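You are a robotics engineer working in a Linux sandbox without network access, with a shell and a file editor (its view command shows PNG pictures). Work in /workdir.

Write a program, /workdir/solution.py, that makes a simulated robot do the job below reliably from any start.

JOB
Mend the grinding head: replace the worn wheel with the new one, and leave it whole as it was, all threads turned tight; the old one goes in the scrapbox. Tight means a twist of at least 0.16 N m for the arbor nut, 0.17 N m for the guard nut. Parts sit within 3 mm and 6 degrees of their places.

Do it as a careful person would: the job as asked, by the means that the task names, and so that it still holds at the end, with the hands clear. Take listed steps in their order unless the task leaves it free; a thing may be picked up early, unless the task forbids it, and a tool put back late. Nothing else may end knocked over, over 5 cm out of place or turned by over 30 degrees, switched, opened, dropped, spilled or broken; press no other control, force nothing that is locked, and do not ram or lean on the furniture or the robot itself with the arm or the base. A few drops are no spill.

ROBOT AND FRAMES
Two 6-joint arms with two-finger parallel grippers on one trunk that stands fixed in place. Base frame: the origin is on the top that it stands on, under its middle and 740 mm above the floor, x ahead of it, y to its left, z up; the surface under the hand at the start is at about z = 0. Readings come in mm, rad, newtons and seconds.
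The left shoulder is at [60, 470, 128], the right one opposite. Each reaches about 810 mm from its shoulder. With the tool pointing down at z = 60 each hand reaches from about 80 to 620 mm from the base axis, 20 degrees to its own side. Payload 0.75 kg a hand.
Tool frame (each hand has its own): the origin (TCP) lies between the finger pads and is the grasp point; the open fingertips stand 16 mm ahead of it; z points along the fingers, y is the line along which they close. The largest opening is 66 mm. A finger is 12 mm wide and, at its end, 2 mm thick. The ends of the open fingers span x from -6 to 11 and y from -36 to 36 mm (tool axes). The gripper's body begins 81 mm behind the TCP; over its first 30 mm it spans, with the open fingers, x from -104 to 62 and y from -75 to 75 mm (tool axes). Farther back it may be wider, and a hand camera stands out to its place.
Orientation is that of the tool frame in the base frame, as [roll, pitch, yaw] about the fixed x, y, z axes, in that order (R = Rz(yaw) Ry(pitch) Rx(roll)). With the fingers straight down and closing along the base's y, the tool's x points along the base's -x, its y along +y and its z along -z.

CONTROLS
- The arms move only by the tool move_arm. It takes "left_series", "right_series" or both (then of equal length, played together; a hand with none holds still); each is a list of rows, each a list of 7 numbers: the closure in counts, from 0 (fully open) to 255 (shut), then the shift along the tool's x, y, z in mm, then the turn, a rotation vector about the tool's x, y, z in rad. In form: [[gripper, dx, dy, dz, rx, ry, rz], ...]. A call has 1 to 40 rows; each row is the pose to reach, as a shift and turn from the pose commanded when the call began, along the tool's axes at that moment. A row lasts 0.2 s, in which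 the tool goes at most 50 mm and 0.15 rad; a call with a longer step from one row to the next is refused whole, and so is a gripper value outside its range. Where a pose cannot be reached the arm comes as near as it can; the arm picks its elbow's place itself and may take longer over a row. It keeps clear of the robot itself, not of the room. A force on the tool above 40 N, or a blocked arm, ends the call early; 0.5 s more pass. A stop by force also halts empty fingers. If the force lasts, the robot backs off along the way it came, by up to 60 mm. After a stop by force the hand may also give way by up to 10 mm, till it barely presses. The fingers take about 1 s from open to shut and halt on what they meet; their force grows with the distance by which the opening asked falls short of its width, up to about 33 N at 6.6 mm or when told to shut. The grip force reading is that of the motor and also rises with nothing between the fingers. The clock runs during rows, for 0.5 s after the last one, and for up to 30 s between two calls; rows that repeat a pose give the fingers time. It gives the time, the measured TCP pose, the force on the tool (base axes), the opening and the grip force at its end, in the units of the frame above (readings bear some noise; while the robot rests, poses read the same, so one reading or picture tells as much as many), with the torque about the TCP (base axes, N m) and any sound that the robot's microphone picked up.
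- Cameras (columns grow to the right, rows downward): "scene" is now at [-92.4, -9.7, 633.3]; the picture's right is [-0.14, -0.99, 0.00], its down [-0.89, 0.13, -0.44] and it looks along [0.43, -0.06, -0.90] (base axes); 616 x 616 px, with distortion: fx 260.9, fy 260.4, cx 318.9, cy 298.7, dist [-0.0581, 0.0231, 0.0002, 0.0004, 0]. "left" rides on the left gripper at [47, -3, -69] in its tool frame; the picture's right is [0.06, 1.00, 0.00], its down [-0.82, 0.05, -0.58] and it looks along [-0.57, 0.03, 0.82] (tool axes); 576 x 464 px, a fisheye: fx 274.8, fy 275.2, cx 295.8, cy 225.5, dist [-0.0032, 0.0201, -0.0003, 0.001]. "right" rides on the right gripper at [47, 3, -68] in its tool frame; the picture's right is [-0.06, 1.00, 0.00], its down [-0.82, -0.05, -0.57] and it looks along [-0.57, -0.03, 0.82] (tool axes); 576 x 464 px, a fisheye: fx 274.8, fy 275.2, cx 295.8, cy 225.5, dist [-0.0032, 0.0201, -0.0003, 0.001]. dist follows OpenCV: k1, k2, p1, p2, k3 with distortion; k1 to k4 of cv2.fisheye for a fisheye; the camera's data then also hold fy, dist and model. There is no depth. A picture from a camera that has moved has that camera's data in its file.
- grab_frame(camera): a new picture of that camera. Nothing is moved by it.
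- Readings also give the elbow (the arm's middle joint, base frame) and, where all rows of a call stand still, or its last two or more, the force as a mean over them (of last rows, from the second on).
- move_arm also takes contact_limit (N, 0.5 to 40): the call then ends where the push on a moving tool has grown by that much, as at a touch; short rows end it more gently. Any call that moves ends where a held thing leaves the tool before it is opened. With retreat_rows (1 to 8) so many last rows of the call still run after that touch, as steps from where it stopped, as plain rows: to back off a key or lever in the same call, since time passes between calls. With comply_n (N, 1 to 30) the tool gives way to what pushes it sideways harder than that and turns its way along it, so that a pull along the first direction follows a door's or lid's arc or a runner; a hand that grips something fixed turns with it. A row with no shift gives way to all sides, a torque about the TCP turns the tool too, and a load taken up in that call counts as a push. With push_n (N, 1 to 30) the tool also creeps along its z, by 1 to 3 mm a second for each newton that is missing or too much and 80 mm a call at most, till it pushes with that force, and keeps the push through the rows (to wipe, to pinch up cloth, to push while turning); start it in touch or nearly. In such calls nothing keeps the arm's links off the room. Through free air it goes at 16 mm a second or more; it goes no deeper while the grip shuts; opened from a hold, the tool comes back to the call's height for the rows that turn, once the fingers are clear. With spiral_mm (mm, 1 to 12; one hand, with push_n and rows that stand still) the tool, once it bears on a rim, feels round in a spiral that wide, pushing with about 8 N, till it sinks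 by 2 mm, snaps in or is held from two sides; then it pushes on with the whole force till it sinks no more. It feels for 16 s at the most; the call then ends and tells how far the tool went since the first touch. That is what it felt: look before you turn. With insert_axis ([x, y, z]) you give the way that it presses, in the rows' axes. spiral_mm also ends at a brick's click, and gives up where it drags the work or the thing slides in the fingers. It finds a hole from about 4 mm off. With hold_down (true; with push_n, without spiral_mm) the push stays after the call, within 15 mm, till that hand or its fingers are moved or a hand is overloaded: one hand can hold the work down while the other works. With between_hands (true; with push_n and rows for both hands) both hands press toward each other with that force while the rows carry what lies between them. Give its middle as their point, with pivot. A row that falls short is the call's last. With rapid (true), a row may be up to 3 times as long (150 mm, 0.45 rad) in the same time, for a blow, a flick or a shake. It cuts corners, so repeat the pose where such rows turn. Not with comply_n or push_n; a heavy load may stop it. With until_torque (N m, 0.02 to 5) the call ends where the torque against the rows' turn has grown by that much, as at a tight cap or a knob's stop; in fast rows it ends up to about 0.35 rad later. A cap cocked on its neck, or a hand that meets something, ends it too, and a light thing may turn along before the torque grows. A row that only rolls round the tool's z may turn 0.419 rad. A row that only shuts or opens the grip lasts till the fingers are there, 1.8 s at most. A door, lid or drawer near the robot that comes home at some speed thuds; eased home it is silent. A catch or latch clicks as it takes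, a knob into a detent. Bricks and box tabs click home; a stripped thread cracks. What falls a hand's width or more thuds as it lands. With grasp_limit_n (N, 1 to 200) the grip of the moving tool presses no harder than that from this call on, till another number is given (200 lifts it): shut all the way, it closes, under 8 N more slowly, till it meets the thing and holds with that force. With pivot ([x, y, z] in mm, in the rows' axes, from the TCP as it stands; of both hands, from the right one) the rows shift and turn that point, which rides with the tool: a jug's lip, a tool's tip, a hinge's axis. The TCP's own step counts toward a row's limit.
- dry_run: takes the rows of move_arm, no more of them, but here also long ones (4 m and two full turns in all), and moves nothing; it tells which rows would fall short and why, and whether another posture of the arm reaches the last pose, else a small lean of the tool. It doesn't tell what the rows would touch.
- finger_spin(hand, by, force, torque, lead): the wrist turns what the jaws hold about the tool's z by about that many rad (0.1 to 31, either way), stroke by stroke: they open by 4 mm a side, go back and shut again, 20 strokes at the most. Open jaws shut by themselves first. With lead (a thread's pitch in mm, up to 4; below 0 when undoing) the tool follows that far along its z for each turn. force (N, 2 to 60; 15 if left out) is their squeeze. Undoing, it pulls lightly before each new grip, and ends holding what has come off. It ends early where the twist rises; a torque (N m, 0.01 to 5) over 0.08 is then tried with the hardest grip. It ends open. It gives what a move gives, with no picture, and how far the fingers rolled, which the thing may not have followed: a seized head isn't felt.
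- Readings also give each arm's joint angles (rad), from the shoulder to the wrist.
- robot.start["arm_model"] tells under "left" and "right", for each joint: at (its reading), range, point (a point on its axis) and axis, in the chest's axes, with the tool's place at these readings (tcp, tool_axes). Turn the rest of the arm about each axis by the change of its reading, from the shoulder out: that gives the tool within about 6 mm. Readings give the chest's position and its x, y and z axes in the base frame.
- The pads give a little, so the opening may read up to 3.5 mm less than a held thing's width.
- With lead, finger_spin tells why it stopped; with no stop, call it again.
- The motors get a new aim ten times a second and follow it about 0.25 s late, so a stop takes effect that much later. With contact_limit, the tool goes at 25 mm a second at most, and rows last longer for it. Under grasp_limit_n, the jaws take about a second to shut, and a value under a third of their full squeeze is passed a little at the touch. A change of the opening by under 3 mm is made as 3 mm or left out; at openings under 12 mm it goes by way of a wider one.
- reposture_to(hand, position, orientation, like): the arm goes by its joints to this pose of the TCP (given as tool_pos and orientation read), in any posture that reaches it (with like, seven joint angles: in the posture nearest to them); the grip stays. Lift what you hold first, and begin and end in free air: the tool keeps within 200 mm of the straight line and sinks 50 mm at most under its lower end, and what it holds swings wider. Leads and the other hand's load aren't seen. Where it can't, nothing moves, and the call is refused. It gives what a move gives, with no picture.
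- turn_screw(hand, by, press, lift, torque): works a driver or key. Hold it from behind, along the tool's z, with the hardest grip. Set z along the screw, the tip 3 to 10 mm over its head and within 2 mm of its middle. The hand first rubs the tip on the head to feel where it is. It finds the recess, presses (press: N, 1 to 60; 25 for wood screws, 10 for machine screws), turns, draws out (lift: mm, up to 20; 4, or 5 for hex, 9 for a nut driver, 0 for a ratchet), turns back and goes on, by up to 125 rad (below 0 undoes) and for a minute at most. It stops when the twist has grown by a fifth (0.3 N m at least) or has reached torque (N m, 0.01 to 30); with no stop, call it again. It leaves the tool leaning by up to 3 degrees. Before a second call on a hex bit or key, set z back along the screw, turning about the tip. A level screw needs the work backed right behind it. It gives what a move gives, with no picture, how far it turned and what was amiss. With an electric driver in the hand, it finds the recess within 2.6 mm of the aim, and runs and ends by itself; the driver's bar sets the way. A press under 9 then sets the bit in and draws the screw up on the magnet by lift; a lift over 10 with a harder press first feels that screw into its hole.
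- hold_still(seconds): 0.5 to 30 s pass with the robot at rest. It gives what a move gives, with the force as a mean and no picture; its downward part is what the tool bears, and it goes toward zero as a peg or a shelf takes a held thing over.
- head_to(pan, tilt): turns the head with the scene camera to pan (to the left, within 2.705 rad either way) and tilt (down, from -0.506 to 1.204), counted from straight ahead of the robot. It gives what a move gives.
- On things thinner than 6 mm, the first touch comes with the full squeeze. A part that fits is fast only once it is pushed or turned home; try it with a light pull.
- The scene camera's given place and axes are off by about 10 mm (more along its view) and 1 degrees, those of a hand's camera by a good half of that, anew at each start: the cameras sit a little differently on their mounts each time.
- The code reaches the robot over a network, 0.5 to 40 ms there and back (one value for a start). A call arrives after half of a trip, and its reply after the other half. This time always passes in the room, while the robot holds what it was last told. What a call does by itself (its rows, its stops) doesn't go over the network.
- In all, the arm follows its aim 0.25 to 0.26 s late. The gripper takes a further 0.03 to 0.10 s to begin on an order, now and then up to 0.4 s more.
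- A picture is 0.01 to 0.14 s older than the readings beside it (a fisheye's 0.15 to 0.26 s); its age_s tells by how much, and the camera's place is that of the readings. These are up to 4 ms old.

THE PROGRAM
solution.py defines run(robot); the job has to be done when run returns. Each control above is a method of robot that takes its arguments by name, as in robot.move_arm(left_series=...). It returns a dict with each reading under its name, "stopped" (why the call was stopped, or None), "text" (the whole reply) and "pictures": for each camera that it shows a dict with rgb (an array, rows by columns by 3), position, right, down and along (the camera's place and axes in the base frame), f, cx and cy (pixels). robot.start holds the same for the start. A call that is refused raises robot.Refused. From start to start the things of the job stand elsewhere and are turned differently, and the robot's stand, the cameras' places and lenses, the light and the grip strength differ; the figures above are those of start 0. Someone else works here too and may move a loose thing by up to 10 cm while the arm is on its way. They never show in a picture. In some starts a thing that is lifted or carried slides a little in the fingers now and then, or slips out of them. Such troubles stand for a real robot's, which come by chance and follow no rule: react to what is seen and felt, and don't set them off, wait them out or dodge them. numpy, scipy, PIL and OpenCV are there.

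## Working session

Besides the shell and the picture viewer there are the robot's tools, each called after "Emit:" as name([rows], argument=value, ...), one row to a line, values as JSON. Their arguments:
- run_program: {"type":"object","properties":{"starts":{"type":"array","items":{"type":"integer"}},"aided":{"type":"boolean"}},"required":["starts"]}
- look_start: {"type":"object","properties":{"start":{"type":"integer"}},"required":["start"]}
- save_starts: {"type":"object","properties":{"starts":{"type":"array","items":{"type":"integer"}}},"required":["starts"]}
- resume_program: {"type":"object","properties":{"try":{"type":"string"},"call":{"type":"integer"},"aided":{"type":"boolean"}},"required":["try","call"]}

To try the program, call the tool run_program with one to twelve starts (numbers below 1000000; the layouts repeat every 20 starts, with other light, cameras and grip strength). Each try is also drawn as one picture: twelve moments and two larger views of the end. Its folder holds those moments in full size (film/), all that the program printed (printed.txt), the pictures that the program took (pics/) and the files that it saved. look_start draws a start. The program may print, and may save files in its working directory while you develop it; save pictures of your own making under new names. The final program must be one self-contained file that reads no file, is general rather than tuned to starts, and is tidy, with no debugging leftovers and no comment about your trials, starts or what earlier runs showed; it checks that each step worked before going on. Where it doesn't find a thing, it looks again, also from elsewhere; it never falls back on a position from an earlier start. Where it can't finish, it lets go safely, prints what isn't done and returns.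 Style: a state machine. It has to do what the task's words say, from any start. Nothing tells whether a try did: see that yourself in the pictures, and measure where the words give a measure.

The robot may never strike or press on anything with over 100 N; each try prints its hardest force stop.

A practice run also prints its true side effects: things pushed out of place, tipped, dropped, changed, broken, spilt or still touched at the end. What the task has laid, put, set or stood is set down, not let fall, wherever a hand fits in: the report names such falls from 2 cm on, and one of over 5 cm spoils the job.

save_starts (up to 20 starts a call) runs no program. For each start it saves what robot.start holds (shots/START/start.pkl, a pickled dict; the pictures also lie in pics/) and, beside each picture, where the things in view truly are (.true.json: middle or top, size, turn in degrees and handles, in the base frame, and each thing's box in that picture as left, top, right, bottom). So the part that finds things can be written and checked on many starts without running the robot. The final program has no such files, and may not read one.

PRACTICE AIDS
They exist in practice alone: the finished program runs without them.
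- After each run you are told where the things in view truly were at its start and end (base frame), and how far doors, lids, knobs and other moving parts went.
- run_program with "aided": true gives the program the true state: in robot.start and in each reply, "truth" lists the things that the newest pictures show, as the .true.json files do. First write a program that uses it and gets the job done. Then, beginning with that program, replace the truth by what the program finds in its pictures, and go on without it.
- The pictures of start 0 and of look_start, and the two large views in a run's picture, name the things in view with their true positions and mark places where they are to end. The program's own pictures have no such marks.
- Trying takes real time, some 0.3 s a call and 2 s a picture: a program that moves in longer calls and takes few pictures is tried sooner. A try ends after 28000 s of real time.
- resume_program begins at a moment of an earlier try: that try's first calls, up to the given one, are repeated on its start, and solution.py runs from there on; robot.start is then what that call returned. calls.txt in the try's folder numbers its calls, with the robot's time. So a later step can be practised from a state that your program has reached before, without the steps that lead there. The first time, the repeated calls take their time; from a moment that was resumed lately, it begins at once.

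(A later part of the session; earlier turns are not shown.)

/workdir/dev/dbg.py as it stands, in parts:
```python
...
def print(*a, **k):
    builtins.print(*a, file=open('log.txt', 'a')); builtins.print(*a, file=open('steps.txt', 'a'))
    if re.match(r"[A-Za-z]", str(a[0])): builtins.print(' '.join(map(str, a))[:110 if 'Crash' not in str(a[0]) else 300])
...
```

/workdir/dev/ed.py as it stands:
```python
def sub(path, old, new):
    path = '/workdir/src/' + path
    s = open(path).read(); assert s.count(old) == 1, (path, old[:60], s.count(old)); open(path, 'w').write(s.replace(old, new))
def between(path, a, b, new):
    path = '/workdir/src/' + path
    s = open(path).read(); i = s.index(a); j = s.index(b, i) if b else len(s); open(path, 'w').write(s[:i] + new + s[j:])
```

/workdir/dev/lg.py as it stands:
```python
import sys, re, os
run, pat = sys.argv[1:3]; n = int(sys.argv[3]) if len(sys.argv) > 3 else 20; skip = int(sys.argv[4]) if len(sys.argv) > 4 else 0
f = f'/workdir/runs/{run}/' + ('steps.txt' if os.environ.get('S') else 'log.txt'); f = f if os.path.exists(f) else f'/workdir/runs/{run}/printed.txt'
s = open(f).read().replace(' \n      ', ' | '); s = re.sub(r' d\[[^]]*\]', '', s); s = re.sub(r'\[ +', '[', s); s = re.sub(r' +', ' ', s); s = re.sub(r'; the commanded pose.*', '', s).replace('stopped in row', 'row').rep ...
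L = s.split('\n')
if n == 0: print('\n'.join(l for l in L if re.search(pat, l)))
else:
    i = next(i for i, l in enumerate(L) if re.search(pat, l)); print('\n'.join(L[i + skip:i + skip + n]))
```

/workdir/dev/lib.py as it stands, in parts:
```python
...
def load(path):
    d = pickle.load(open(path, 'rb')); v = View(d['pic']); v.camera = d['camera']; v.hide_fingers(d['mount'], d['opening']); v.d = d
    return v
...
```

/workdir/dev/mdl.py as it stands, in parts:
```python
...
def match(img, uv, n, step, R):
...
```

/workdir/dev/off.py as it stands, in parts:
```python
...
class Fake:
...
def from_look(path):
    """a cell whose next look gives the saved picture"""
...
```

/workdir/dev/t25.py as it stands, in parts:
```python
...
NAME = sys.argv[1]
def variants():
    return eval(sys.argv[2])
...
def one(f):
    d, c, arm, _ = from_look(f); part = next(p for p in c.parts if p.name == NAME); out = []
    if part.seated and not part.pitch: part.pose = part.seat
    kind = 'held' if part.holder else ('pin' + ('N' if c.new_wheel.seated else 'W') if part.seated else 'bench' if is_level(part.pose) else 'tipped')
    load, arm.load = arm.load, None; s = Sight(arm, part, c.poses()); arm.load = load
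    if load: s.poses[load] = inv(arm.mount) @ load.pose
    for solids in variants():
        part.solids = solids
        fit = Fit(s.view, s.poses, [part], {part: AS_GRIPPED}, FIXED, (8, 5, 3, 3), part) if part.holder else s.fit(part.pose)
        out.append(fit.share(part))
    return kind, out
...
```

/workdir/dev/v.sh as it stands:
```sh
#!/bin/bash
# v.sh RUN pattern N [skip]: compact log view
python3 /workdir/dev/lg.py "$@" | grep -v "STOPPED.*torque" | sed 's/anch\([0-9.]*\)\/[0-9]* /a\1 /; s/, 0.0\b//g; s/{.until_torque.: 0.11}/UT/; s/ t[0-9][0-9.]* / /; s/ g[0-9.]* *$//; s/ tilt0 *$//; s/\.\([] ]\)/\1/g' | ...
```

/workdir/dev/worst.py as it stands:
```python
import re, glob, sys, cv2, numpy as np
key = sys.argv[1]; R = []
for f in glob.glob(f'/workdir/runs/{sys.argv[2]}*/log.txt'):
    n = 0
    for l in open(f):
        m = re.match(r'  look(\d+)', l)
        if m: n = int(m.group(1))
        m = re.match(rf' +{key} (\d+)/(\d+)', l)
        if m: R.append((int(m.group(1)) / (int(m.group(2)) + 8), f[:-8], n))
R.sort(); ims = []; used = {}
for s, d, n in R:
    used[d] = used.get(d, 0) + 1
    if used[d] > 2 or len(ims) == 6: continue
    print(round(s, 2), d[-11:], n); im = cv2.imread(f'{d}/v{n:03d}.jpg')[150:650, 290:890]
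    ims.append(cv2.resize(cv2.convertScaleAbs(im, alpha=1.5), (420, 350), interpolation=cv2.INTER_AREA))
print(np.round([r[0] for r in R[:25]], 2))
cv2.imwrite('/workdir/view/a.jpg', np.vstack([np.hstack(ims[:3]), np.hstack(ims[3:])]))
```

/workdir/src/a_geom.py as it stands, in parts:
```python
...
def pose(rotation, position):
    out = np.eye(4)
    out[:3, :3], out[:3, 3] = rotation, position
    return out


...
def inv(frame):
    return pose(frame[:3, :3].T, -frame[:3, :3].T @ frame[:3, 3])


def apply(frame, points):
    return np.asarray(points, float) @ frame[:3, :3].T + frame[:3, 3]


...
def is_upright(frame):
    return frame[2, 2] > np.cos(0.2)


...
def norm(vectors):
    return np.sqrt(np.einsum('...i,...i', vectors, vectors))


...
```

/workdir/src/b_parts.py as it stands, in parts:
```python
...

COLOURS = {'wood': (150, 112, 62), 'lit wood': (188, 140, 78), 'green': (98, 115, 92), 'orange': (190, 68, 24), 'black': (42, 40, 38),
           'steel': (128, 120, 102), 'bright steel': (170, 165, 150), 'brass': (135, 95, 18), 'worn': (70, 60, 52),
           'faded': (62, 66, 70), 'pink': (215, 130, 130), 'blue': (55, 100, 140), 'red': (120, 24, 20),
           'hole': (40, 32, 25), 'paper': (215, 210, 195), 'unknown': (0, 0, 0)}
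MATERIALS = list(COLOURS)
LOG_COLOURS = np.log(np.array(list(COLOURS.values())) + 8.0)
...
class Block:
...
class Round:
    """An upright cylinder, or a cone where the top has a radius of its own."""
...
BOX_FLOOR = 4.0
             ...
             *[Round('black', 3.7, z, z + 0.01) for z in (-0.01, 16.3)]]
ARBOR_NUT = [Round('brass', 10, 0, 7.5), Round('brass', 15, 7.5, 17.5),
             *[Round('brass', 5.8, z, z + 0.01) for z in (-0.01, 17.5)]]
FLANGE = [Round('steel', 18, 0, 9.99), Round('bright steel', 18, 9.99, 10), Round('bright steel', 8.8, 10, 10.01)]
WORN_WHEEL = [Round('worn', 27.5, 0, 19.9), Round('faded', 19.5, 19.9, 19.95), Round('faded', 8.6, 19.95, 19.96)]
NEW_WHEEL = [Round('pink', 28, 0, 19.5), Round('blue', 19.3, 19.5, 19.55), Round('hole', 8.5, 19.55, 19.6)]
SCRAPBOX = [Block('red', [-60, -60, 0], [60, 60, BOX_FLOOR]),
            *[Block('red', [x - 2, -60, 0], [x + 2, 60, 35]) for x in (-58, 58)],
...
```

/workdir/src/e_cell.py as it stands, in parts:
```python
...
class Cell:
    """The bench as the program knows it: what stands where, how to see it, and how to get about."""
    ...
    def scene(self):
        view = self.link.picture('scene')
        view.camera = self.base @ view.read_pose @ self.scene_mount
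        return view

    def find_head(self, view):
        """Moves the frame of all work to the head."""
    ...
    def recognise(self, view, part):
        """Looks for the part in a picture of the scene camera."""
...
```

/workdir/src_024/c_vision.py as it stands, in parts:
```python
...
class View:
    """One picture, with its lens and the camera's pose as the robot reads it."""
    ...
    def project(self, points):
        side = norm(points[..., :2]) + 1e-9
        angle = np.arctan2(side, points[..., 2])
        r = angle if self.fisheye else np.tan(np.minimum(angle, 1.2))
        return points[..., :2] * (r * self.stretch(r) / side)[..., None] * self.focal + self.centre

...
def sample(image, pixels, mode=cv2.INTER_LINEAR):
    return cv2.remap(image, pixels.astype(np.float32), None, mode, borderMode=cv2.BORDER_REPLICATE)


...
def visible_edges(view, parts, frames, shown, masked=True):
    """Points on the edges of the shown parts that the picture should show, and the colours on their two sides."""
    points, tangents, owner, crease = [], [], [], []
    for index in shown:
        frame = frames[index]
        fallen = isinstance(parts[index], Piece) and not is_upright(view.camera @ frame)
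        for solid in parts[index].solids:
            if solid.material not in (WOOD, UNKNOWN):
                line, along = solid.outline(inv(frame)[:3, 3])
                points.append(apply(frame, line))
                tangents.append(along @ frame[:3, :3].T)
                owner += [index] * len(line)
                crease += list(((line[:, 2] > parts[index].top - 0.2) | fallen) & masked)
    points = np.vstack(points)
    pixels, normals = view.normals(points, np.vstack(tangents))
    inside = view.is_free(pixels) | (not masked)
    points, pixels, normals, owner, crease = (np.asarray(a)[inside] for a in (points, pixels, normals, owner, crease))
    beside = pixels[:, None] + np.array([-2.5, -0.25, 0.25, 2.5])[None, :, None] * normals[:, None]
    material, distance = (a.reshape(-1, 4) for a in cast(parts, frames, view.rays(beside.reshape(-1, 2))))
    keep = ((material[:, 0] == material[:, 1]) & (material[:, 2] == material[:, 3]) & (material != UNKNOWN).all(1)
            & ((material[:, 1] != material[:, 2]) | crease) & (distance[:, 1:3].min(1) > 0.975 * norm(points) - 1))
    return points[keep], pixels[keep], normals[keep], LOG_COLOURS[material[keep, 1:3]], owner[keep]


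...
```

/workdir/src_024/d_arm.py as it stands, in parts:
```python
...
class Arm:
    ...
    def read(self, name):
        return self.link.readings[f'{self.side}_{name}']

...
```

```bash
cd /workdir; python3 - <<'E'
exec(open('dev/ed.py').read())
sub('b_parts.py', "Round('faded', 19.5, 19.9, 19.95), Round('faded', 8.6, 19.95, 19.96)]", "Round('worn', 19.5, 19.9, 19.95), Round('worn', 8.6, 19.95, 19.96)]")
between('b_parts.py', "COLOURS = {", "MATERIALS = ", """COLOURS = {'wood': (150, 112, 62), 'lit wood': (188, 140, 78), 'green': (98, 115, 92), 'orange': (190, 68, 24),
           'black': (42, 40, 38), 'steel': (128, 120, 102), 'bright steel': (170, 165, 150), 'brass': (135, 95, 18),
           'worn': (70, 60, 52), 'pink': (215, 130, 130), 'blue': (55, 100, 140), 'red': (120, 24, 20),
           'hole': (40, 32, 25), 'paper': (215, 210, 195), 'unknown': (0, 0, 0)}
""")
E
for k in legunu rigunu arnu newh gu sc bo; do echo $k $(python3 dev/worst.py $k 026 | tr '\n' ' ' | cut -c1-260); done; grep -h "NOT OK" runs/026*/log.txt | cut -c1-100 | head -20
```

```text
legunu 0.5 /026_start1 4 0.51 /026_start6 4 0.54 /026_start2 4 0.54 026_start13 103 0.54 026_start17 101 0.56 026_start12 3 [0.5 0.51 0.54 0.54 0.54 0.56 0.56 0.56 0.57 0.57 0.57 0.57 0.58 0.58 0.58 0.58 0.59 0.59 0.59 0.59 0.59 0.59 0.59 0.6 0.6 ]
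rigunu 0.46 /026_start0 97 0.47 /026_start7 113 0.48 /026_start3 11 0.49 /026_start1 87 0.5 026_start10 88 0.5 /026_start5 88 [0.46 0.47 0.48 0.49 0.5 0.5 0.51 0.51 0.51 0.52 0.52 0.52 0.52 0.52 0.52 0.53 0.53 0.53 0.53 0.54 0.54 0.54 0.54 0.55 0.55]
arnu 0.34 026_start13 68 0.42 /026_start7 71 0.45 /026_start7 76 0.45 026_start13 69 0.47 026_start17 65 0.48 026_start17 64 [0.34 0.42 0.45 0.45 0.47 0.47 0.48 0.48 0.49 0.51 0.52 0.53 0.54 0.55 0.56 0.56 0.56 0.56 0.57 0.58 0.59 0.59 0.6 0.6 0.6 ]
newh 0.0 /026_start0 6 0.0 /026_start0 24 0.0 /026_start1 7 0.0 /026_start1 15 0.0 026_start10 6 0.0 026_start10 13 [0. 0. 0. 0. 0. 0. 0. 0. 0. 0. 0. 0. 0. 0. 0. 0. 0. 0. 0. 0. 0. 0. 0. 0. 0.]
gu 0.8 /026_start3 20 0.8 /026_start3 84 0.8 026_start13 83 0.82 /026_start6 74 0.82 026_start10 72 0.83 /026_start4 74 [0.8 0.8 0.8 0.81 0.82 0.82 0.83 0.83 0.83 0.83 0.83 0.84 0.84 0.84 0.84 0.85 0.85 0.85 0.85 0.85 0.85 0.85 0.85 0.86 0.86]
sc 0.37 026_start13 42 0.42 026_start12 44 0.44 026_start13 44 0.44 026_start10 47 0.45 /026_start7 42 0.45 /026_start1 45 [0.37 0.42 0.44 0.44 0.45 0.45 0.45 0.46 0.47 0.48 0.49 0.5 0.52 0.6 ]
bo 0.74 026_start13 20 0.75 026_start17 19 0.76 /026_start1 21 0.76 /026_start3 20 0.76 /026_start6 20 0.78 /026_start7 19 [0.74 0.75 0.76 0.76 0.76 0.78 0.79 0.8 0.8 0.81 0.82 0.83]
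      legunu 45/46 [ 0.5  0.1 19.7] h0 t-0 true-est[-0.6 -0.8  0. ] tilt0 NOT OK
      arnu 61/63 [ 1.  -0.1 17.6] h-0 t0 true-est[ 0.6 -1.  -0.1] tilt1 NOT OK
      fl 66/87 [ 1.  -0.  16.9] h-0 t1 true-est[-0.5 -0.2  0.8] tilt0 NOT OK
      legunu 45/47 [-0.2  0.  19.3] h-0 t0 true-est[-0.1  0.   1. ] tilt1 NOT OK
      rigunu 46/48 [-0.4 -0.1 19.3] h0 t0 true-est[0.  0.1 0.2] tilt0 NOT OK
      arnu 52/66 [ 0.8 -0.  20.3] h-0 t-0 true-est[ 0.9 -0.3  2.1] tilt1 NOT OK
      fl 57/88 [ 2.8  0.1 16.1] h0 t0 true-est[-0.1 -0.2 -1. ] tilt1 NOT OK
      wowh 82/147 [ 2.1  0.1 19.8] h0 t1 true-est[-0.   0.2 -2. ] tilt0 NOT OK
      legunu 36/46 [ 0.   0.1 20.1] h0 t0 true-est[ 0.2 -0.4  1.3] tilt0 NOT OK
      rigunu 36/47 [-1.1  0.  17. ] h-0 t1 true-est[ 1.1 -0.7  1.1] tilt1 NOT OK
      fl 61/89 [ 2.3 -0.1 15.8] h0 t-0 true-est[ 1.2 -0.8 -0.8] tilt0 NOT OK
      wowh 96/149 [ 1.3 -0.1 18.9] h-0 t0 true-est[ 0.7 -0.9 -0.5] tilt0 NOT OK
      legunu 42/47 [ 0.8  0.2 18.3] h0 t0 true-est[-0.2  0.4  0.3] tilt0 NOT OK
      rigunu 30/45 [-0.5  0.  20.3] h-0 t-0 true-est[ 0.2 -0.1  0.3] tilt0 NOT OK
      fl 71/87 [ 0.6  0.1 18.7] h0 t-0 true-est[ 0.6  0.2 -0.3] tilt1 NOT OK
      legunu 40/48 [-0.3  0.  19.7] h0 t0 true-est[ 0.2 -0.3  1.6] tilt0 NOT OK
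      arnu 57/67 [ 0.   0.  20.4] h0 t-0 true-est[-0.2 -0.3  1.4] tilt1 NOT OK
      fl 61/88 [ 0.8  0.  18.1] h-0 t-1 true-est[ 0.1  0.4 -0.1] tilt0 NOT OK
      wowh 121/141 [ 3.  -0.1 17.7] h-0 t1 true-est[0.3 0.6 1.5] tilt1 NOT OK
      arnu 31/84 [101.1  14.1  -0.1] h60 t-0 true-est[-0.2  0.8 -0.7] tilt0 NOT OK
```

```bash
cd /workdir; python3 - <<'E'
import cv2, numpy as np
ims=[]
for s,n in ((13,42),(12,44),(10,47)):
    ims.append(cv2.resize(cv2.convertScaleAbs(cv2.imread(f'runs/026_start{s}/v{n:03d}.jpg')[0:700,160:1000],alpha=1.5),(420,350),interpolation=cv2.INTER_AREA))
for s,n in ((13,68),(7,71),(0,97)):
    ims.append(cv2.convertScaleAbs(cv2.imread(f'runs/026_start{s}/v{n:03d}.jpg')[230:580,380:800],alpha=1.5))
cv2.imwrite('view/a.jpg',np.vstack([np.hstack(ims[:3]),np.hstack(ims[3:])]))
E
```

```text
(no output)
```

View /workdir/view/a.jpg

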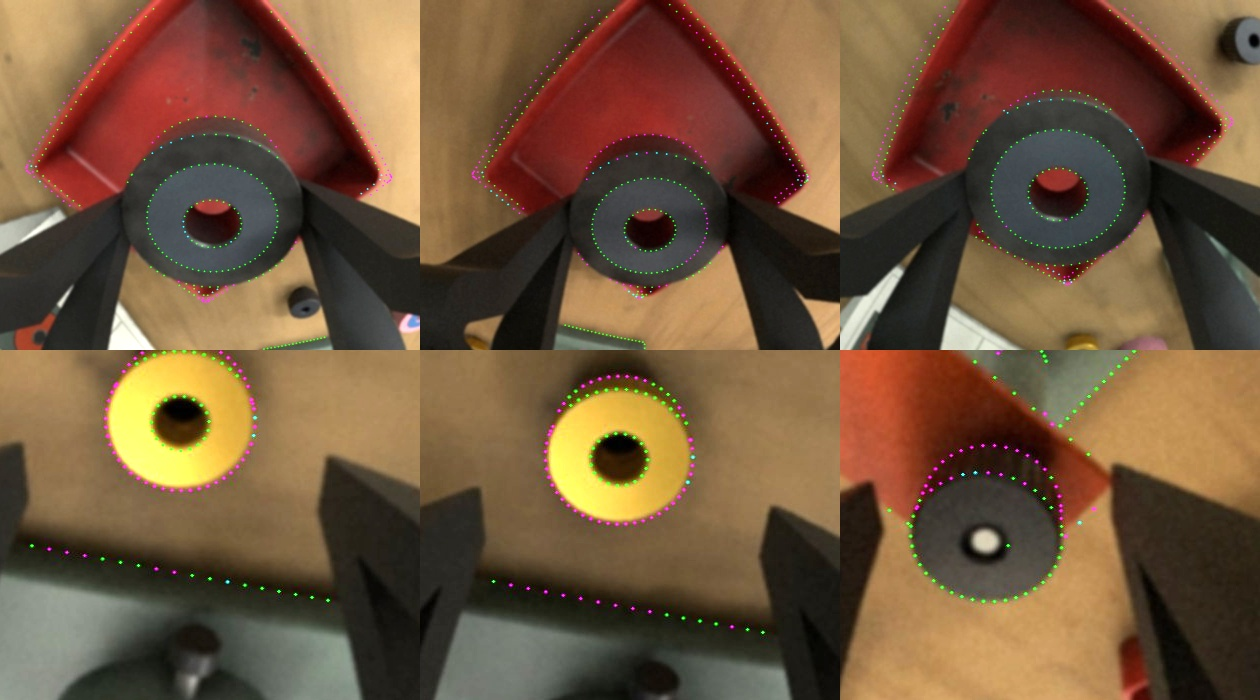

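```bash
cd /workdir; python3 -c "
import json,glob
for s in range(20):
    d=json.load(open(glob.glob(f'/workdir/shots/{s}/pics/*scene.true.json')[0])); print([t.get('size') for t in (d if isinstance(d,list) else d['things']) if 'scrap' in t['name']], end=' ')"; echo
sed -i "s/^def variants():/def box(h, w, z=35):\n    return [Block('red', [-h, -h, 0], [h, h, 4]), *[Block('red', [x - w \/ 2, -h, 0], [x + w \/ 2, h, z]) for x in (w \/ 2 - h, h - w \/ 2)], *[Block('red', [-h, y - w \/ 2, 0], [h, y + w \/ 2, z]) for y in (w \/ 2 - h, h - w \/ 2)], *[Block('unknown', [x - 0.2, -45, 0], [x + 0.2, 45, 30]) for x in (-h - .2, h + .2)], *[Block('unknown', [-45, y - 0.2, 0], [45, y + 0.2, 30]) for y in (-h - .2, h + .2)]]\ndef nut(top, r=15):\n    return [Round('brass', 10, 0, 7.5), Round('brass', 15, 7.5, 17.5 - (15 - r) - 0.01), Round(top, r, 17.49, 17.5), Round('brass', 5.8, -0.01, 0), Round(top, 5.8, 17.5, 17.51)]\nfor n_, c_ in (('gold', (210, 160, 30)), ('gold2', (170, 125, 20))): MATERIALS.append(n_); LOG_COLOURS = np.vstack([LOG_COLOURS, np.log(np.array(c_) + 8.)])\n&/; s/    load, arm.load = arm.load, None; s = Sight(arm, part, c.poses()); arm.load = load/&\n    tops = getattr(sys, 'tops', None)/; s/        part.solids = solids/&; part.top = max(x.high[2] for x in solids)/" dev/t25.py
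python3 dev/t25.py scrapbox "[SCRAPBOX, box(60,3), box(59,3), box(58,3), box(58,4), box(57,3), box(60,4,32), box(60,3,30)]"; python3 dev/t25.py "arbor nut" "[ARBOR_NUT, nut('gold'), nut('gold2'), nut('gold', 14.5), nut('gold2', 14.5), [Round('gold2', 10, 0, 7.5), Round('gold2', 15, 7.5, 17.5), *[Round('gold2', 5.8, z, z + 0.01) for z in (-0.01, 17.5)]], [Round('gold2', 10, 0, 7.5), Round('gold2', 14.7, 7.5, 17.5), *[Round('gold2', 5.8, z, z + 0.01) for z in (-0.01, 17.5)]]]"
```

```text
[[112.0, 112.0], [120.0, 120.0, 35.0]] [[112.0, 112.0], [120.0, 120.0, 35.0]] [[112.0, 112.0], [120.0, 120.0, 35.0]] [[112.0, 112.0], [120.0, 120.0, 35.0]] [[112.0, 112.0], [120.0, 120.0, 35.0]] [[112.0, 112.0], [120.0, 120.0, 35.0]] [[112.0, 112.0], [120.0, 120.0, 35.0]] [[112.0, 112.0], [120.0, 120.0, 35.0]] [[112.0, 112.0], [120.0, 120.0, 35.0]] [[112.0, 112.0], [120.0, 120.0, 35.0]] [[112.0, 112.0], [120.0, 120.0, 35.0]] [[112.0, 112.0], [120.0, 120.0, 35.0]] [[112.0, 112.0], [120.0, 120.0, 35.0]] [[112.0, 112.0], [120.0, 120.0, 35.0]] [[112.0, 112.0], [120.0, 120.0, 35.0]] [[112.0, 112.0], [120.0, 120.0, 35.0]] [[112.0, 112.0], [120.0, 120.0, 35.0]] [[112.0, 112.0], [120.0, 120.0, 35.0]] [[112.0, 112.0], [120.0, 120.0, 35.0]] [[112.0, 112.0], [120.0, 120.0, 35.0]] 
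bench    15 mean [0.46 0.48 0.52 0.52 0.45 0.49 0.45 0.53] p10 [0.41 0.4  0.43 0.47 0.39 0.42 0.39 0.48] min [0.38 0.36 0.4  0.4  0.38 0.39 0.34 0.44]
pinW     32 mean [0.73 0.82 0.76 0.76 0.74 0.76 0.76] p10 [0.63 0.72 0.62 0.67 0.65 0.67 0.67] min [0.55 0.67 0.58 0.6  0.61 0.62 0.62]
held    122 mean [0.71 0.73 0.65 0.63 0.62 0.71 0.7 ] p10 [0.62 0.56 0.54 0.54 0.51 0.63 0.6 ] min [0.44 0.41 0.36 0.4  0.4  0.45 0.43]
bench    97 mean [0.65 0.73 0.64 0.64 0.59 0.67 0.72] p10 [0.48 0.5  0.44 0.51 0.45 0.51 0.56] min [0.33 0.42 0.25 0.41 0.36 0.35 0.43]
tipped   25 mean [0.62 0.58 0.58 0.55 0.56 0.63 0.63] p10 [0.43 0.42 0.42 0.43 0.42 0.45 0.47] min [0.39 0.31 0.31 0.28 0.31 0.39 0.43]
pinN     52 mean [0.78 0.74 0.81 0.6  0.66 0.78 0.76] p10 [0.73 0.67 0.75 0.5  0.58 0.74 0.72] min [0.61 0.63 0.7  0.44 0.48 0.61 0.65]
```

```bash
cd /workdir; python3 - <<'E'
import glob,re,collections,numpy as np
by=collections.defaultdict(list)
for f in sorted(glob.glob('runs/026*/log.txt')):
    for l in open(f):
        if l.startswith('=='): st=l[3:].split(' c')[0]
        m=re.match(r'  lower over (\S+).* ([LR])\[',l)
        if m: by[st,m.group(2)].append(float(m.group(1)))
for k,v in by.items(): print(k,v)
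P=collections.defaultdict(list)
for f in sorted(glob.glob('runs/026*/log.txt')):
    print(f[9:17],' '.join(re.findall(r'pull_up .* ([\d.]+) in',open(f).read())))
E
W=200 dev/v.sh 026_start13 'sc [0-9]+/' 8
```

```text
('left guard nut off', 'L') [0.2, -0.9, -0.7, -0.0, -1.0, -0.1, -0.7, -0.4, -2.6, 0.4, 0.7, -0.4]
('right guard nut off', 'R') [-0.5, -0.3, -0.7, 0.0, -0.5, 0.6, -0.7, 0.0, -1.6, -1.6, 0.3, 0.2]
('guard off', 'L') [1.5, 1.9, 1.3, 1.6, 1.8, 2.4, 2.0, 1.1, 1.5, 1.6, 1.6, 1.2]
('arbor nut off', 'L') [-0.3, -2.3, -1.5, -1.9, -2.5, -0.4, -1.6, -0.8, -2.1, -2.2, -1.4]
('flange off', 'L') [0.5, 1.8, 1.6, 0.9, 0.3, 0.6, 0.3, 0.9, 1.4, 0.8, 0.4]
('worn wheel in the scrapbox', 'L') [0.6, 1.7, 0.4, 0.3, 0.7, 0.3, 0.2, 0.6, 0.3, 1.4, 1.2, 0.4]
('worn wheel in the scrapbox', 'R') [1.2, 0.9, -0.9, 1.1, -0.9, 1.4, -0.4, 1.6, -0.1, 1.5, -0.5, 0.5]
('new wheel on', 'L') [26.8, 1.0, 1.4, 0.5, 0.7, 28.7, 1.0, 0.7, -0.0, 0.0, -0.1, 28.5, 0.9, 1.5]
('flange on', 'L') [0.4, 0.5, 0.1, -0.4, 1.2, 1.2, 0.8, 0.6, 7.5, 0.4, 6.4, -0.4, 0.5, 0.1, 0.3, 0.6]
('arbor nut on', 'L') [-0.1, -0.2, 0.1, 0.1, 0.0, 5.0, 0.2, 0.3, -0.1, 1.0, -0.2, 1.5]
('guard on', 'L') [0.5, 0.7, 0.5, 0.6, 0.3, 1.2, 0.7, -0.9, 0.7, 0.3, 0.8, 0.5]
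('right guard nut on', 'R') [-0.4, -1.4, -1.2, -0.4, -0.2, -0.2, -0.1, -0.7, -1.1, 6.1, -1.1, -0.2, -0.5]
('left guard nut on', 'L') [-0.5, 0.1, 0.0, 9.0, 5.2, 6.6, -1.4, -0.0, 0.4, -0.1, 0.4, 9.8, -0.3, -1.4, -0.7, 0.4]
('new wheel on', 'R') [-0.7, 0.1, 0.5, 0.2]
('arbor nut off', 'R') [-1.8]
('flange off', 'R') [1.2]
('flange on', 'R') [1.2]
('arbor nut on', 'R') [5.0, -0.6]
start0/l 0.17 0.34 0.37 0.35 0.33 0.36 0.41 0.32 0.37 0.37 0.39
start1/l 0.38 0.40 0.35 0.36 0.36 0.37 0.38 0.35 0.38 0.36
start10/ 0.38 0.37 0.35 0.35 0.38 0.35 0.37 0.39 0.34 0.35
start12/ 0.30 0.41 0.34 0.37 0.36 0.32 0.36 0.37 0.40 0.36
start13/ 0.36 0.44 0.37 0.34 0.36 0.37 0.39 0.25 0.37 0.38
start17/ 0.52 0.39 0.36 0.40 0.35 0.36 0.35 0.35 0.34 0.32
start2/l 0.36 0.50 0.39 0.33 0.39 0.40 0.32 0.42 0.41 0.36
start3/l 0.40 0.30 0.35 0.35 0.36 0.29 0.33 0.36 0.32 0.33
start4/l 0.38 0.35 0.40 0.35 0.37 0.37 0.34 0.34 0.38 0.34
start5/l 0.39 0.38 0.34 0.23 0.26 0.34 0.34 0.29 0.35 0.35 0.39
start6/l 0.36 0.42 0.37 0.34 0.34 0.21 0.41 0.35 0.41 0.41 0.38
start7/l 0.40 0.38 0.40 0.41 0.34 0.36 0.35 0.42 0.38 0.36
 look42 c310 R[55 -308.9 67.3] yaw81 tilt0.7 F[-2.3, -1.3, -1.0] o54.6 a0.71 | sc 59/152 [53.9 -313.8 -0] h30 te[2.1 -1.2 0.5] tilt0 | wowh 121/141 [3 -0.1 17.7] h-0 t1 te[0.3 0.6 1.5] tilt1 NOT OK
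 look43 c312 R[52.9 -315.4 175.6] yaw0 tilt0.6 F[0.8, 1.8, -1.6] o54.6 a0.57 | sc 114/183 [54.6 -315.4 0.1] h30 t-0 te[1.4 0.4 0.4] tilt0 | wowh 129/146 [3 0 17.7] h-0 te[-0.1 0.4 1.2]
 look44 c314 R[56.6 -315.4 68.5] yaw-11 tilt0.7 F[0.8, -0.4, 0.2] o54.6 a0.00 | sc 77/169 [55.7 -310.5 -0.1] h30 te[0.3 -4.5 0.6] tilt0 | wowh 125/137 [3 -0.1 17.6] h-0 t1 te[1 -1 0.2] tilt1 
 lower over -0.9 61.8:1 56.6:1 50.9:1 46.1:1 40.3:1 34.6:1 29.6:1 24.7:-1 22.8:0 21.2:1 21.1:3 20.7:10 20.7:3 R[59 -310.8 20.7] yaw-11 tilt0.7 F[-1.9, -0.7, 2.7] o54.6
 look45 c331 R[59.3 -311.6 48.4] yaw-10 tilt0.8 F[0.0, 0.6, -3.6] o62.6 a0.00 | wowh 133/164 [56.4 -310.5 3.7] h-11 t-0 te[0.5 -1.5 0.3]
== new wheel on c331 real797 cpu77
 grasp left h-100 lean-0 w0.3 o66.0 room16
 look46 c335 L[-111 -123.6 58.2] yaw-100 tilt0.1 F[-0.3, -2.0, 0.9] o65.8 a0.63 | newh 139/158 [-113.3 -120.7 -0] h-0 t-0 te[0.3 -0.3 0.2]
```

```bash
cd /workdir; cat > dev/t26.py <<'E'
exec(open('/workdir/dev/off.py').read())
ims = []
for f in ('026_start13/v043', '026_start13/v042'):
    d, c, arm, part = from_look(f'runs/{f}.pkl')
    g = [t for t in d['truth0'] if t['name'] == 'wheel guard'][0]; b = [t for t in d['truth0'] if t['name'] == 'scrapbox' and 'centre' in t][0]
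    v = View(d['pic']); v.camera = d['camera']; T = c.box.pose
    grid = np.moveaxis(np.mgrid[-70:70:0.25, -70:70:0.25, 35:36][..., 0], 0, -1)
    im = sample(d['pic']['rgb'].astype(np.float32), v.project(apply(inv(v.camera) @ T, grid)))[..., ::-1] * 1.5
    im = np.ascontiguousarray(np.clip(im, 0, 255).astype(np.uint8))
    for k in (60, 56):
        for a in range(40, 520, 16):
            for p in ((a, (70 - k) * 4), (a, (70 + k) * 4), ((70 - k) * 4, a), ((70 + k) * 4, a)): cv2.circle(im, p, 1, (0, 255, 0), -1)
    ims.append(im)
cv2.imwrite('view/a.jpg', np.hstack(ims))
E
python3 dev/t26.py
```

```text
(no output)
```

View /workdir/view/a.jpg

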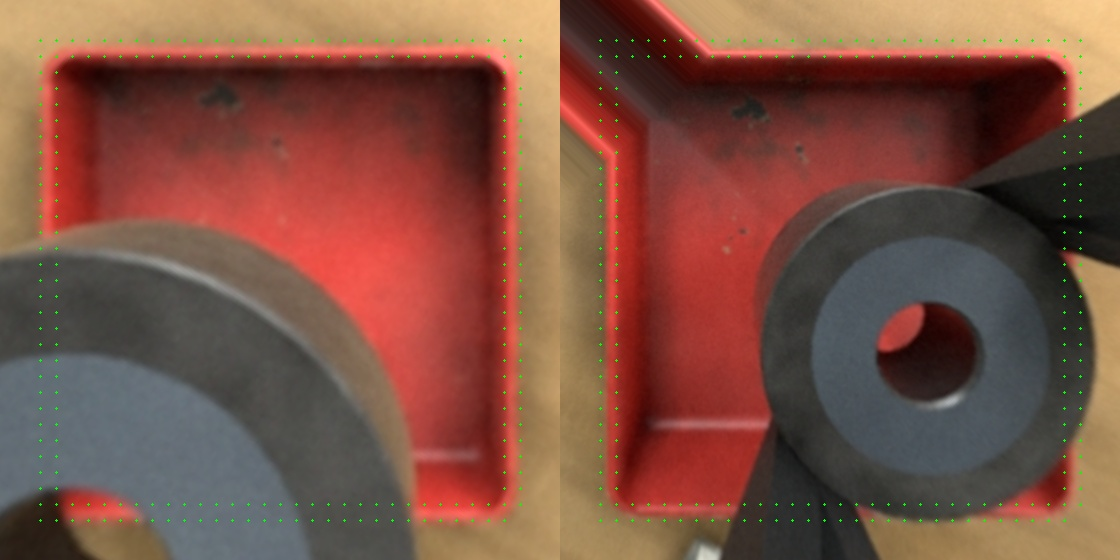

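```bash
cd /workdir; sed -i "s/^def variants():/def box2(h, w, z, lining, corners):\n    return box(h, w, z) + [Block('unknown', [-h + w, -h + w, 4], [h - w, h - w, z + 0.1])] * lining + [Round('unknown', 5, 0, z + 0.2, x * (h - 3), y * (h - 3)) for x in (-1, 1) for y in (-1, 1)] * corners\n&/; s/part.top = max(x.high\[2\] for x in solids)/part.top = max(x.high[2] for x in solids if x.material != UNKNOWN)/" dev/t25.py
python3 dev/t25.py scrapbox "[SCRAPBOX, box2(58.5,3,35,0,1), box2(58.5,3,35,1,0), box2(58.5,3,35,1,1), box2(60,4,32,1,1), box2(59.5,3,33,1,1), box2(60,3,31,1,1), box2(60,3,31,0,1), box2(59.5,2.5,32,0,1)]"
```

```text
bench    15 mean [0.46 0.55 0.69 0.8  0.79 0.78 0.67 0.6  0.57] p10 [0.41 0.47 0.56 0.71 0.7  0.64 0.54 0.49 0.42] min [0.38 0.44 0.55 0.61 0.62 0.57 0.42 0.43 0.36]
```

```bash
cd /workdir; python3 - <<'E'
exec(open('dev/ed.py').read())
sub('c_vision.py', "        fallen = isinstance(parts[index], Piece) and not is_upright(view.camera @ frame)\n", "        creased = masked and isinstance(parts[index], Piece)\n        fallen = not is_upright(view.camera @ frame)\n")
sub('c_vision.py', "| fallen) & masked)", "| fallen) & creased)")
between('b_parts.py', "SCRAPBOX = ", "BOARD = ", """SCRAPBOX = [Block('red', [-59, -59, 0], [59, 59, BOX_FLOOR]),
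            *[Block('red', [x - 1.5, -59, 0], [x + 1.5, 59, 34]) for x in (-57.5, 57.5)],
            *[Block('red', [-59, y - 1.5, 0], [59, y + 1.5, 34]) for y in (-57.5, 57.5)],
            *[Round('unknown', 4.5, 0, 35, x, y) for x in (-56, 56) for y in (-56, 56)],
            *[Block('unknown', [x - 0.2, -45, 0], [x + 0.2, 45, 30]) for x in (-59.2, 59.2)],
            *[Block('unknown', [-45, y - 0.2, 0], [45, y + 0.2, 30]) for y in (-59.2, 59.2)]]
""")
sub('b_parts.py', "'brass': (135, 95, 18)", "'brass': (170, 125, 20)")
sub('b_parts.py', "Round('brass', 15, 7.5, 17.5)", "Round('brass', 14.7, 7.5, 17.5)")
E
python3 dev/t25.py scrapbox "[SCRAPBOX, box2(58.5,3,35,0,1), box2(58.5,3,34,0,1), box2(60,4,32,0,1)]"; ls dev/*.py | tr '\n' ' '; cat > dev/t27.py <<'E'
# survey recognition on the first scene picture of logged runs
exec(open('/workdir/dev/off.py').read())
import json, os
from multiprocessing import Pool
def one(s):
    st = pickle.load(open(f'/workdir/shots/{s}/start.pkl', 'rb')); r = Fake(st); r.grab_frame = lambda camera: {'pictures': st['pictures']}
    c = Cell(r); v = c.scene(); c.find_head(v); out = []
    tr = json.load(open(glob.glob(f'/workdir/shots/{s}/pics/*scene.true.json')[0])); tr = tr if isinstance(tr, list) else tr['things']
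    g = [t for t in tr if t['name'] == 'wheel guard'][0]['centre']
    c.recognise(v, c.leaflet)
    for p, n in ((c.board, 'guard board'), (c.box, 'scrapbox'), (c.new_wheel, 'new wheel')):
        ok = c.recognise(v, p); t = [t for t in tr if t['name'] == n and 'centre' in t]
        out.append(round(float(norm(p.pose[:2, 3] - np.array(t[0]['centre'][:2]) + g[:2])), 1) if ok and t else ok)
    return s, out
print(Pool(2).map(one, sorted(int(x) for x in os.listdir('/workdir/shots'))))
E
python3 dev/t27.py
```

```text
bench    15 mean [0.8  0.8  0.8  0.79] p10 [0.7  0.71 0.71 0.7 ] min [0.63 0.61 0.65 0.62]
dev/ba1.py dev/base.py dev/circ.py dev/dbg.py dev/e1.py dev/e2.py dev/e3.py dev/ed.py dev/err1.py dev/err2.py dev/fing0.py dev/fing1.py dev/fk.py dev/fr1.py dev/fr2.py dev/geo.py dev/held.py dev/kin.py dev/lg.py dev/lib.py dev/mdl.py dev/mont.py dev/off.py dev/slides.py dev/t1.py dev/t10.py dev/t11.py dev/t12.py dev/t2.py dev/t20.py dev/t21.py dev/t22.py dev/t23.py dev/t24.py dev/t25.py dev/t26.py dev/t3.py dev/t4.py dev/t5.py dev/t6.py dev/t7.py dev/t8.py dev/t9.py dev/worst.py dev/x1.py dev/x2.py dev/x3.py dev/x4.py dev/x5.py dev/x6.py dev/x7.py dev/x8.py dev/x9.py dev/zoom.py [(0, [3.9, 1.7, 0.3]), (1, [2.5, 3.3, 0.8]), (2, [3.2, 2.7, 0.8]), (3, [2.2, 2.5, 1.2]), (4, [1.9, 1.7, 0.6]), (5, [4.4, 2.9, 1.5]), (6, [3.0, 2.7, 1.3]), (7, [2.4, 1.1, 0.5]), (8, [3.5, 2.2, 2.3]), (9, [2.6, 2.7, 1.4]), (10, [4.0, 3.5, 4.0]), (11, [2.8, 1.9, 1.0]), (12, [2.1, 2.8, 2.4]), (13, [3.1, 2.2, 0.2]), (14, [2.8, 2.7, 0.7]), (15, [2.1, 2.3, 1.3]), (16, [2.2, 1.5, 1.3]), (17, [3.2, 2.3, 1.4]), (18, [1.8, 2.3, 0.2]), (19, [3.7, 3.1, 1.6])]
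```

```bash
cd /workdir; ls; ls dev runs | head -100; wc -l src/*.py; cat dev/build.sh; cat dev/v.sh
```

```text
__pycache__
dev
pics
runs
shots
solution.py
src
src_012b
src_019
src_024
start0
view
dev:
ba1.pkl
ba1.py
base.py
build.sh
circ.py
dbg.py
e1.py
e2.py
e3.py
ed.py
err1.py
err2.py
fing0.py
fing1.py
fk.py
fr1.py
fr2.py
geo.py
held.py
kin.py
lg.py
lib.py
mdl.py
mont.py
mounts.pkl
off.py
pr.sh
slides.py
t1.py
t10.py
t11.py
t12.py
t2.py
t20.py
t21.py
t22.py
t23.py
t24.py
t25.py
t26.py
t27.py
t3.py
t4.py
t5.py
t6.py
t7.py
t8.py
t9.py
v.sh
worst.py
x1.py
x2.py
x3.py
x4.py
x5.py
x6.py
x7.py
x8.py
x9.py
zoom.py

runs:
002_start0
003_start0
003_start11
003_start15
004_start0
005_start0
006_start0
007_start0
008_start0
009_start0
010_start0
010_start7
011_start0
012_start0
012_start1
012_start10
012_start11
012_start15
012_start2
012_start3
012_start4
012_start5
012_start6
012_start7
012_start8
013_start1
014_start9
015_start9
016_start9
017_start9
018_start9
019_start0
019_start1
019_start10
019_start11
019_start12
019_start15
  113 src/a_geom.py
  210 src/b_parts.py
  262 src/c_vision.py
  279 src/d_arm.py
  407 src/e_cell.py
  483 src/f_job.py
 1754 total
#!/bin/bash
# build.sh [resume checkpoint] [until state]
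cd /workdir; cat src/*.py dev/dbg.py > solution.py
echo "RESUME = '$1'; UNTIL = '$2'" >> solution.py
python3 -m py_compile solution.py
#!/bin/bash
# v.sh RUN pattern N [skip]: compact log view
python3 /workdir/dev/lg.py "$@" | grep -v "STOPPED.*torque" | sed 's/anch\([0-9.]*\)\/[0-9]* /a\1 /; s/, 0.0\b//g; s/{.until_torque.: 0.11}/UT/; s/ t[0-9][0-9.]* / /; s/ g[0-9.]* *$//; s/ tilt0 *$//; s/\.\([] ]\)/\1/g' | cut -c1-${W:-210}
```

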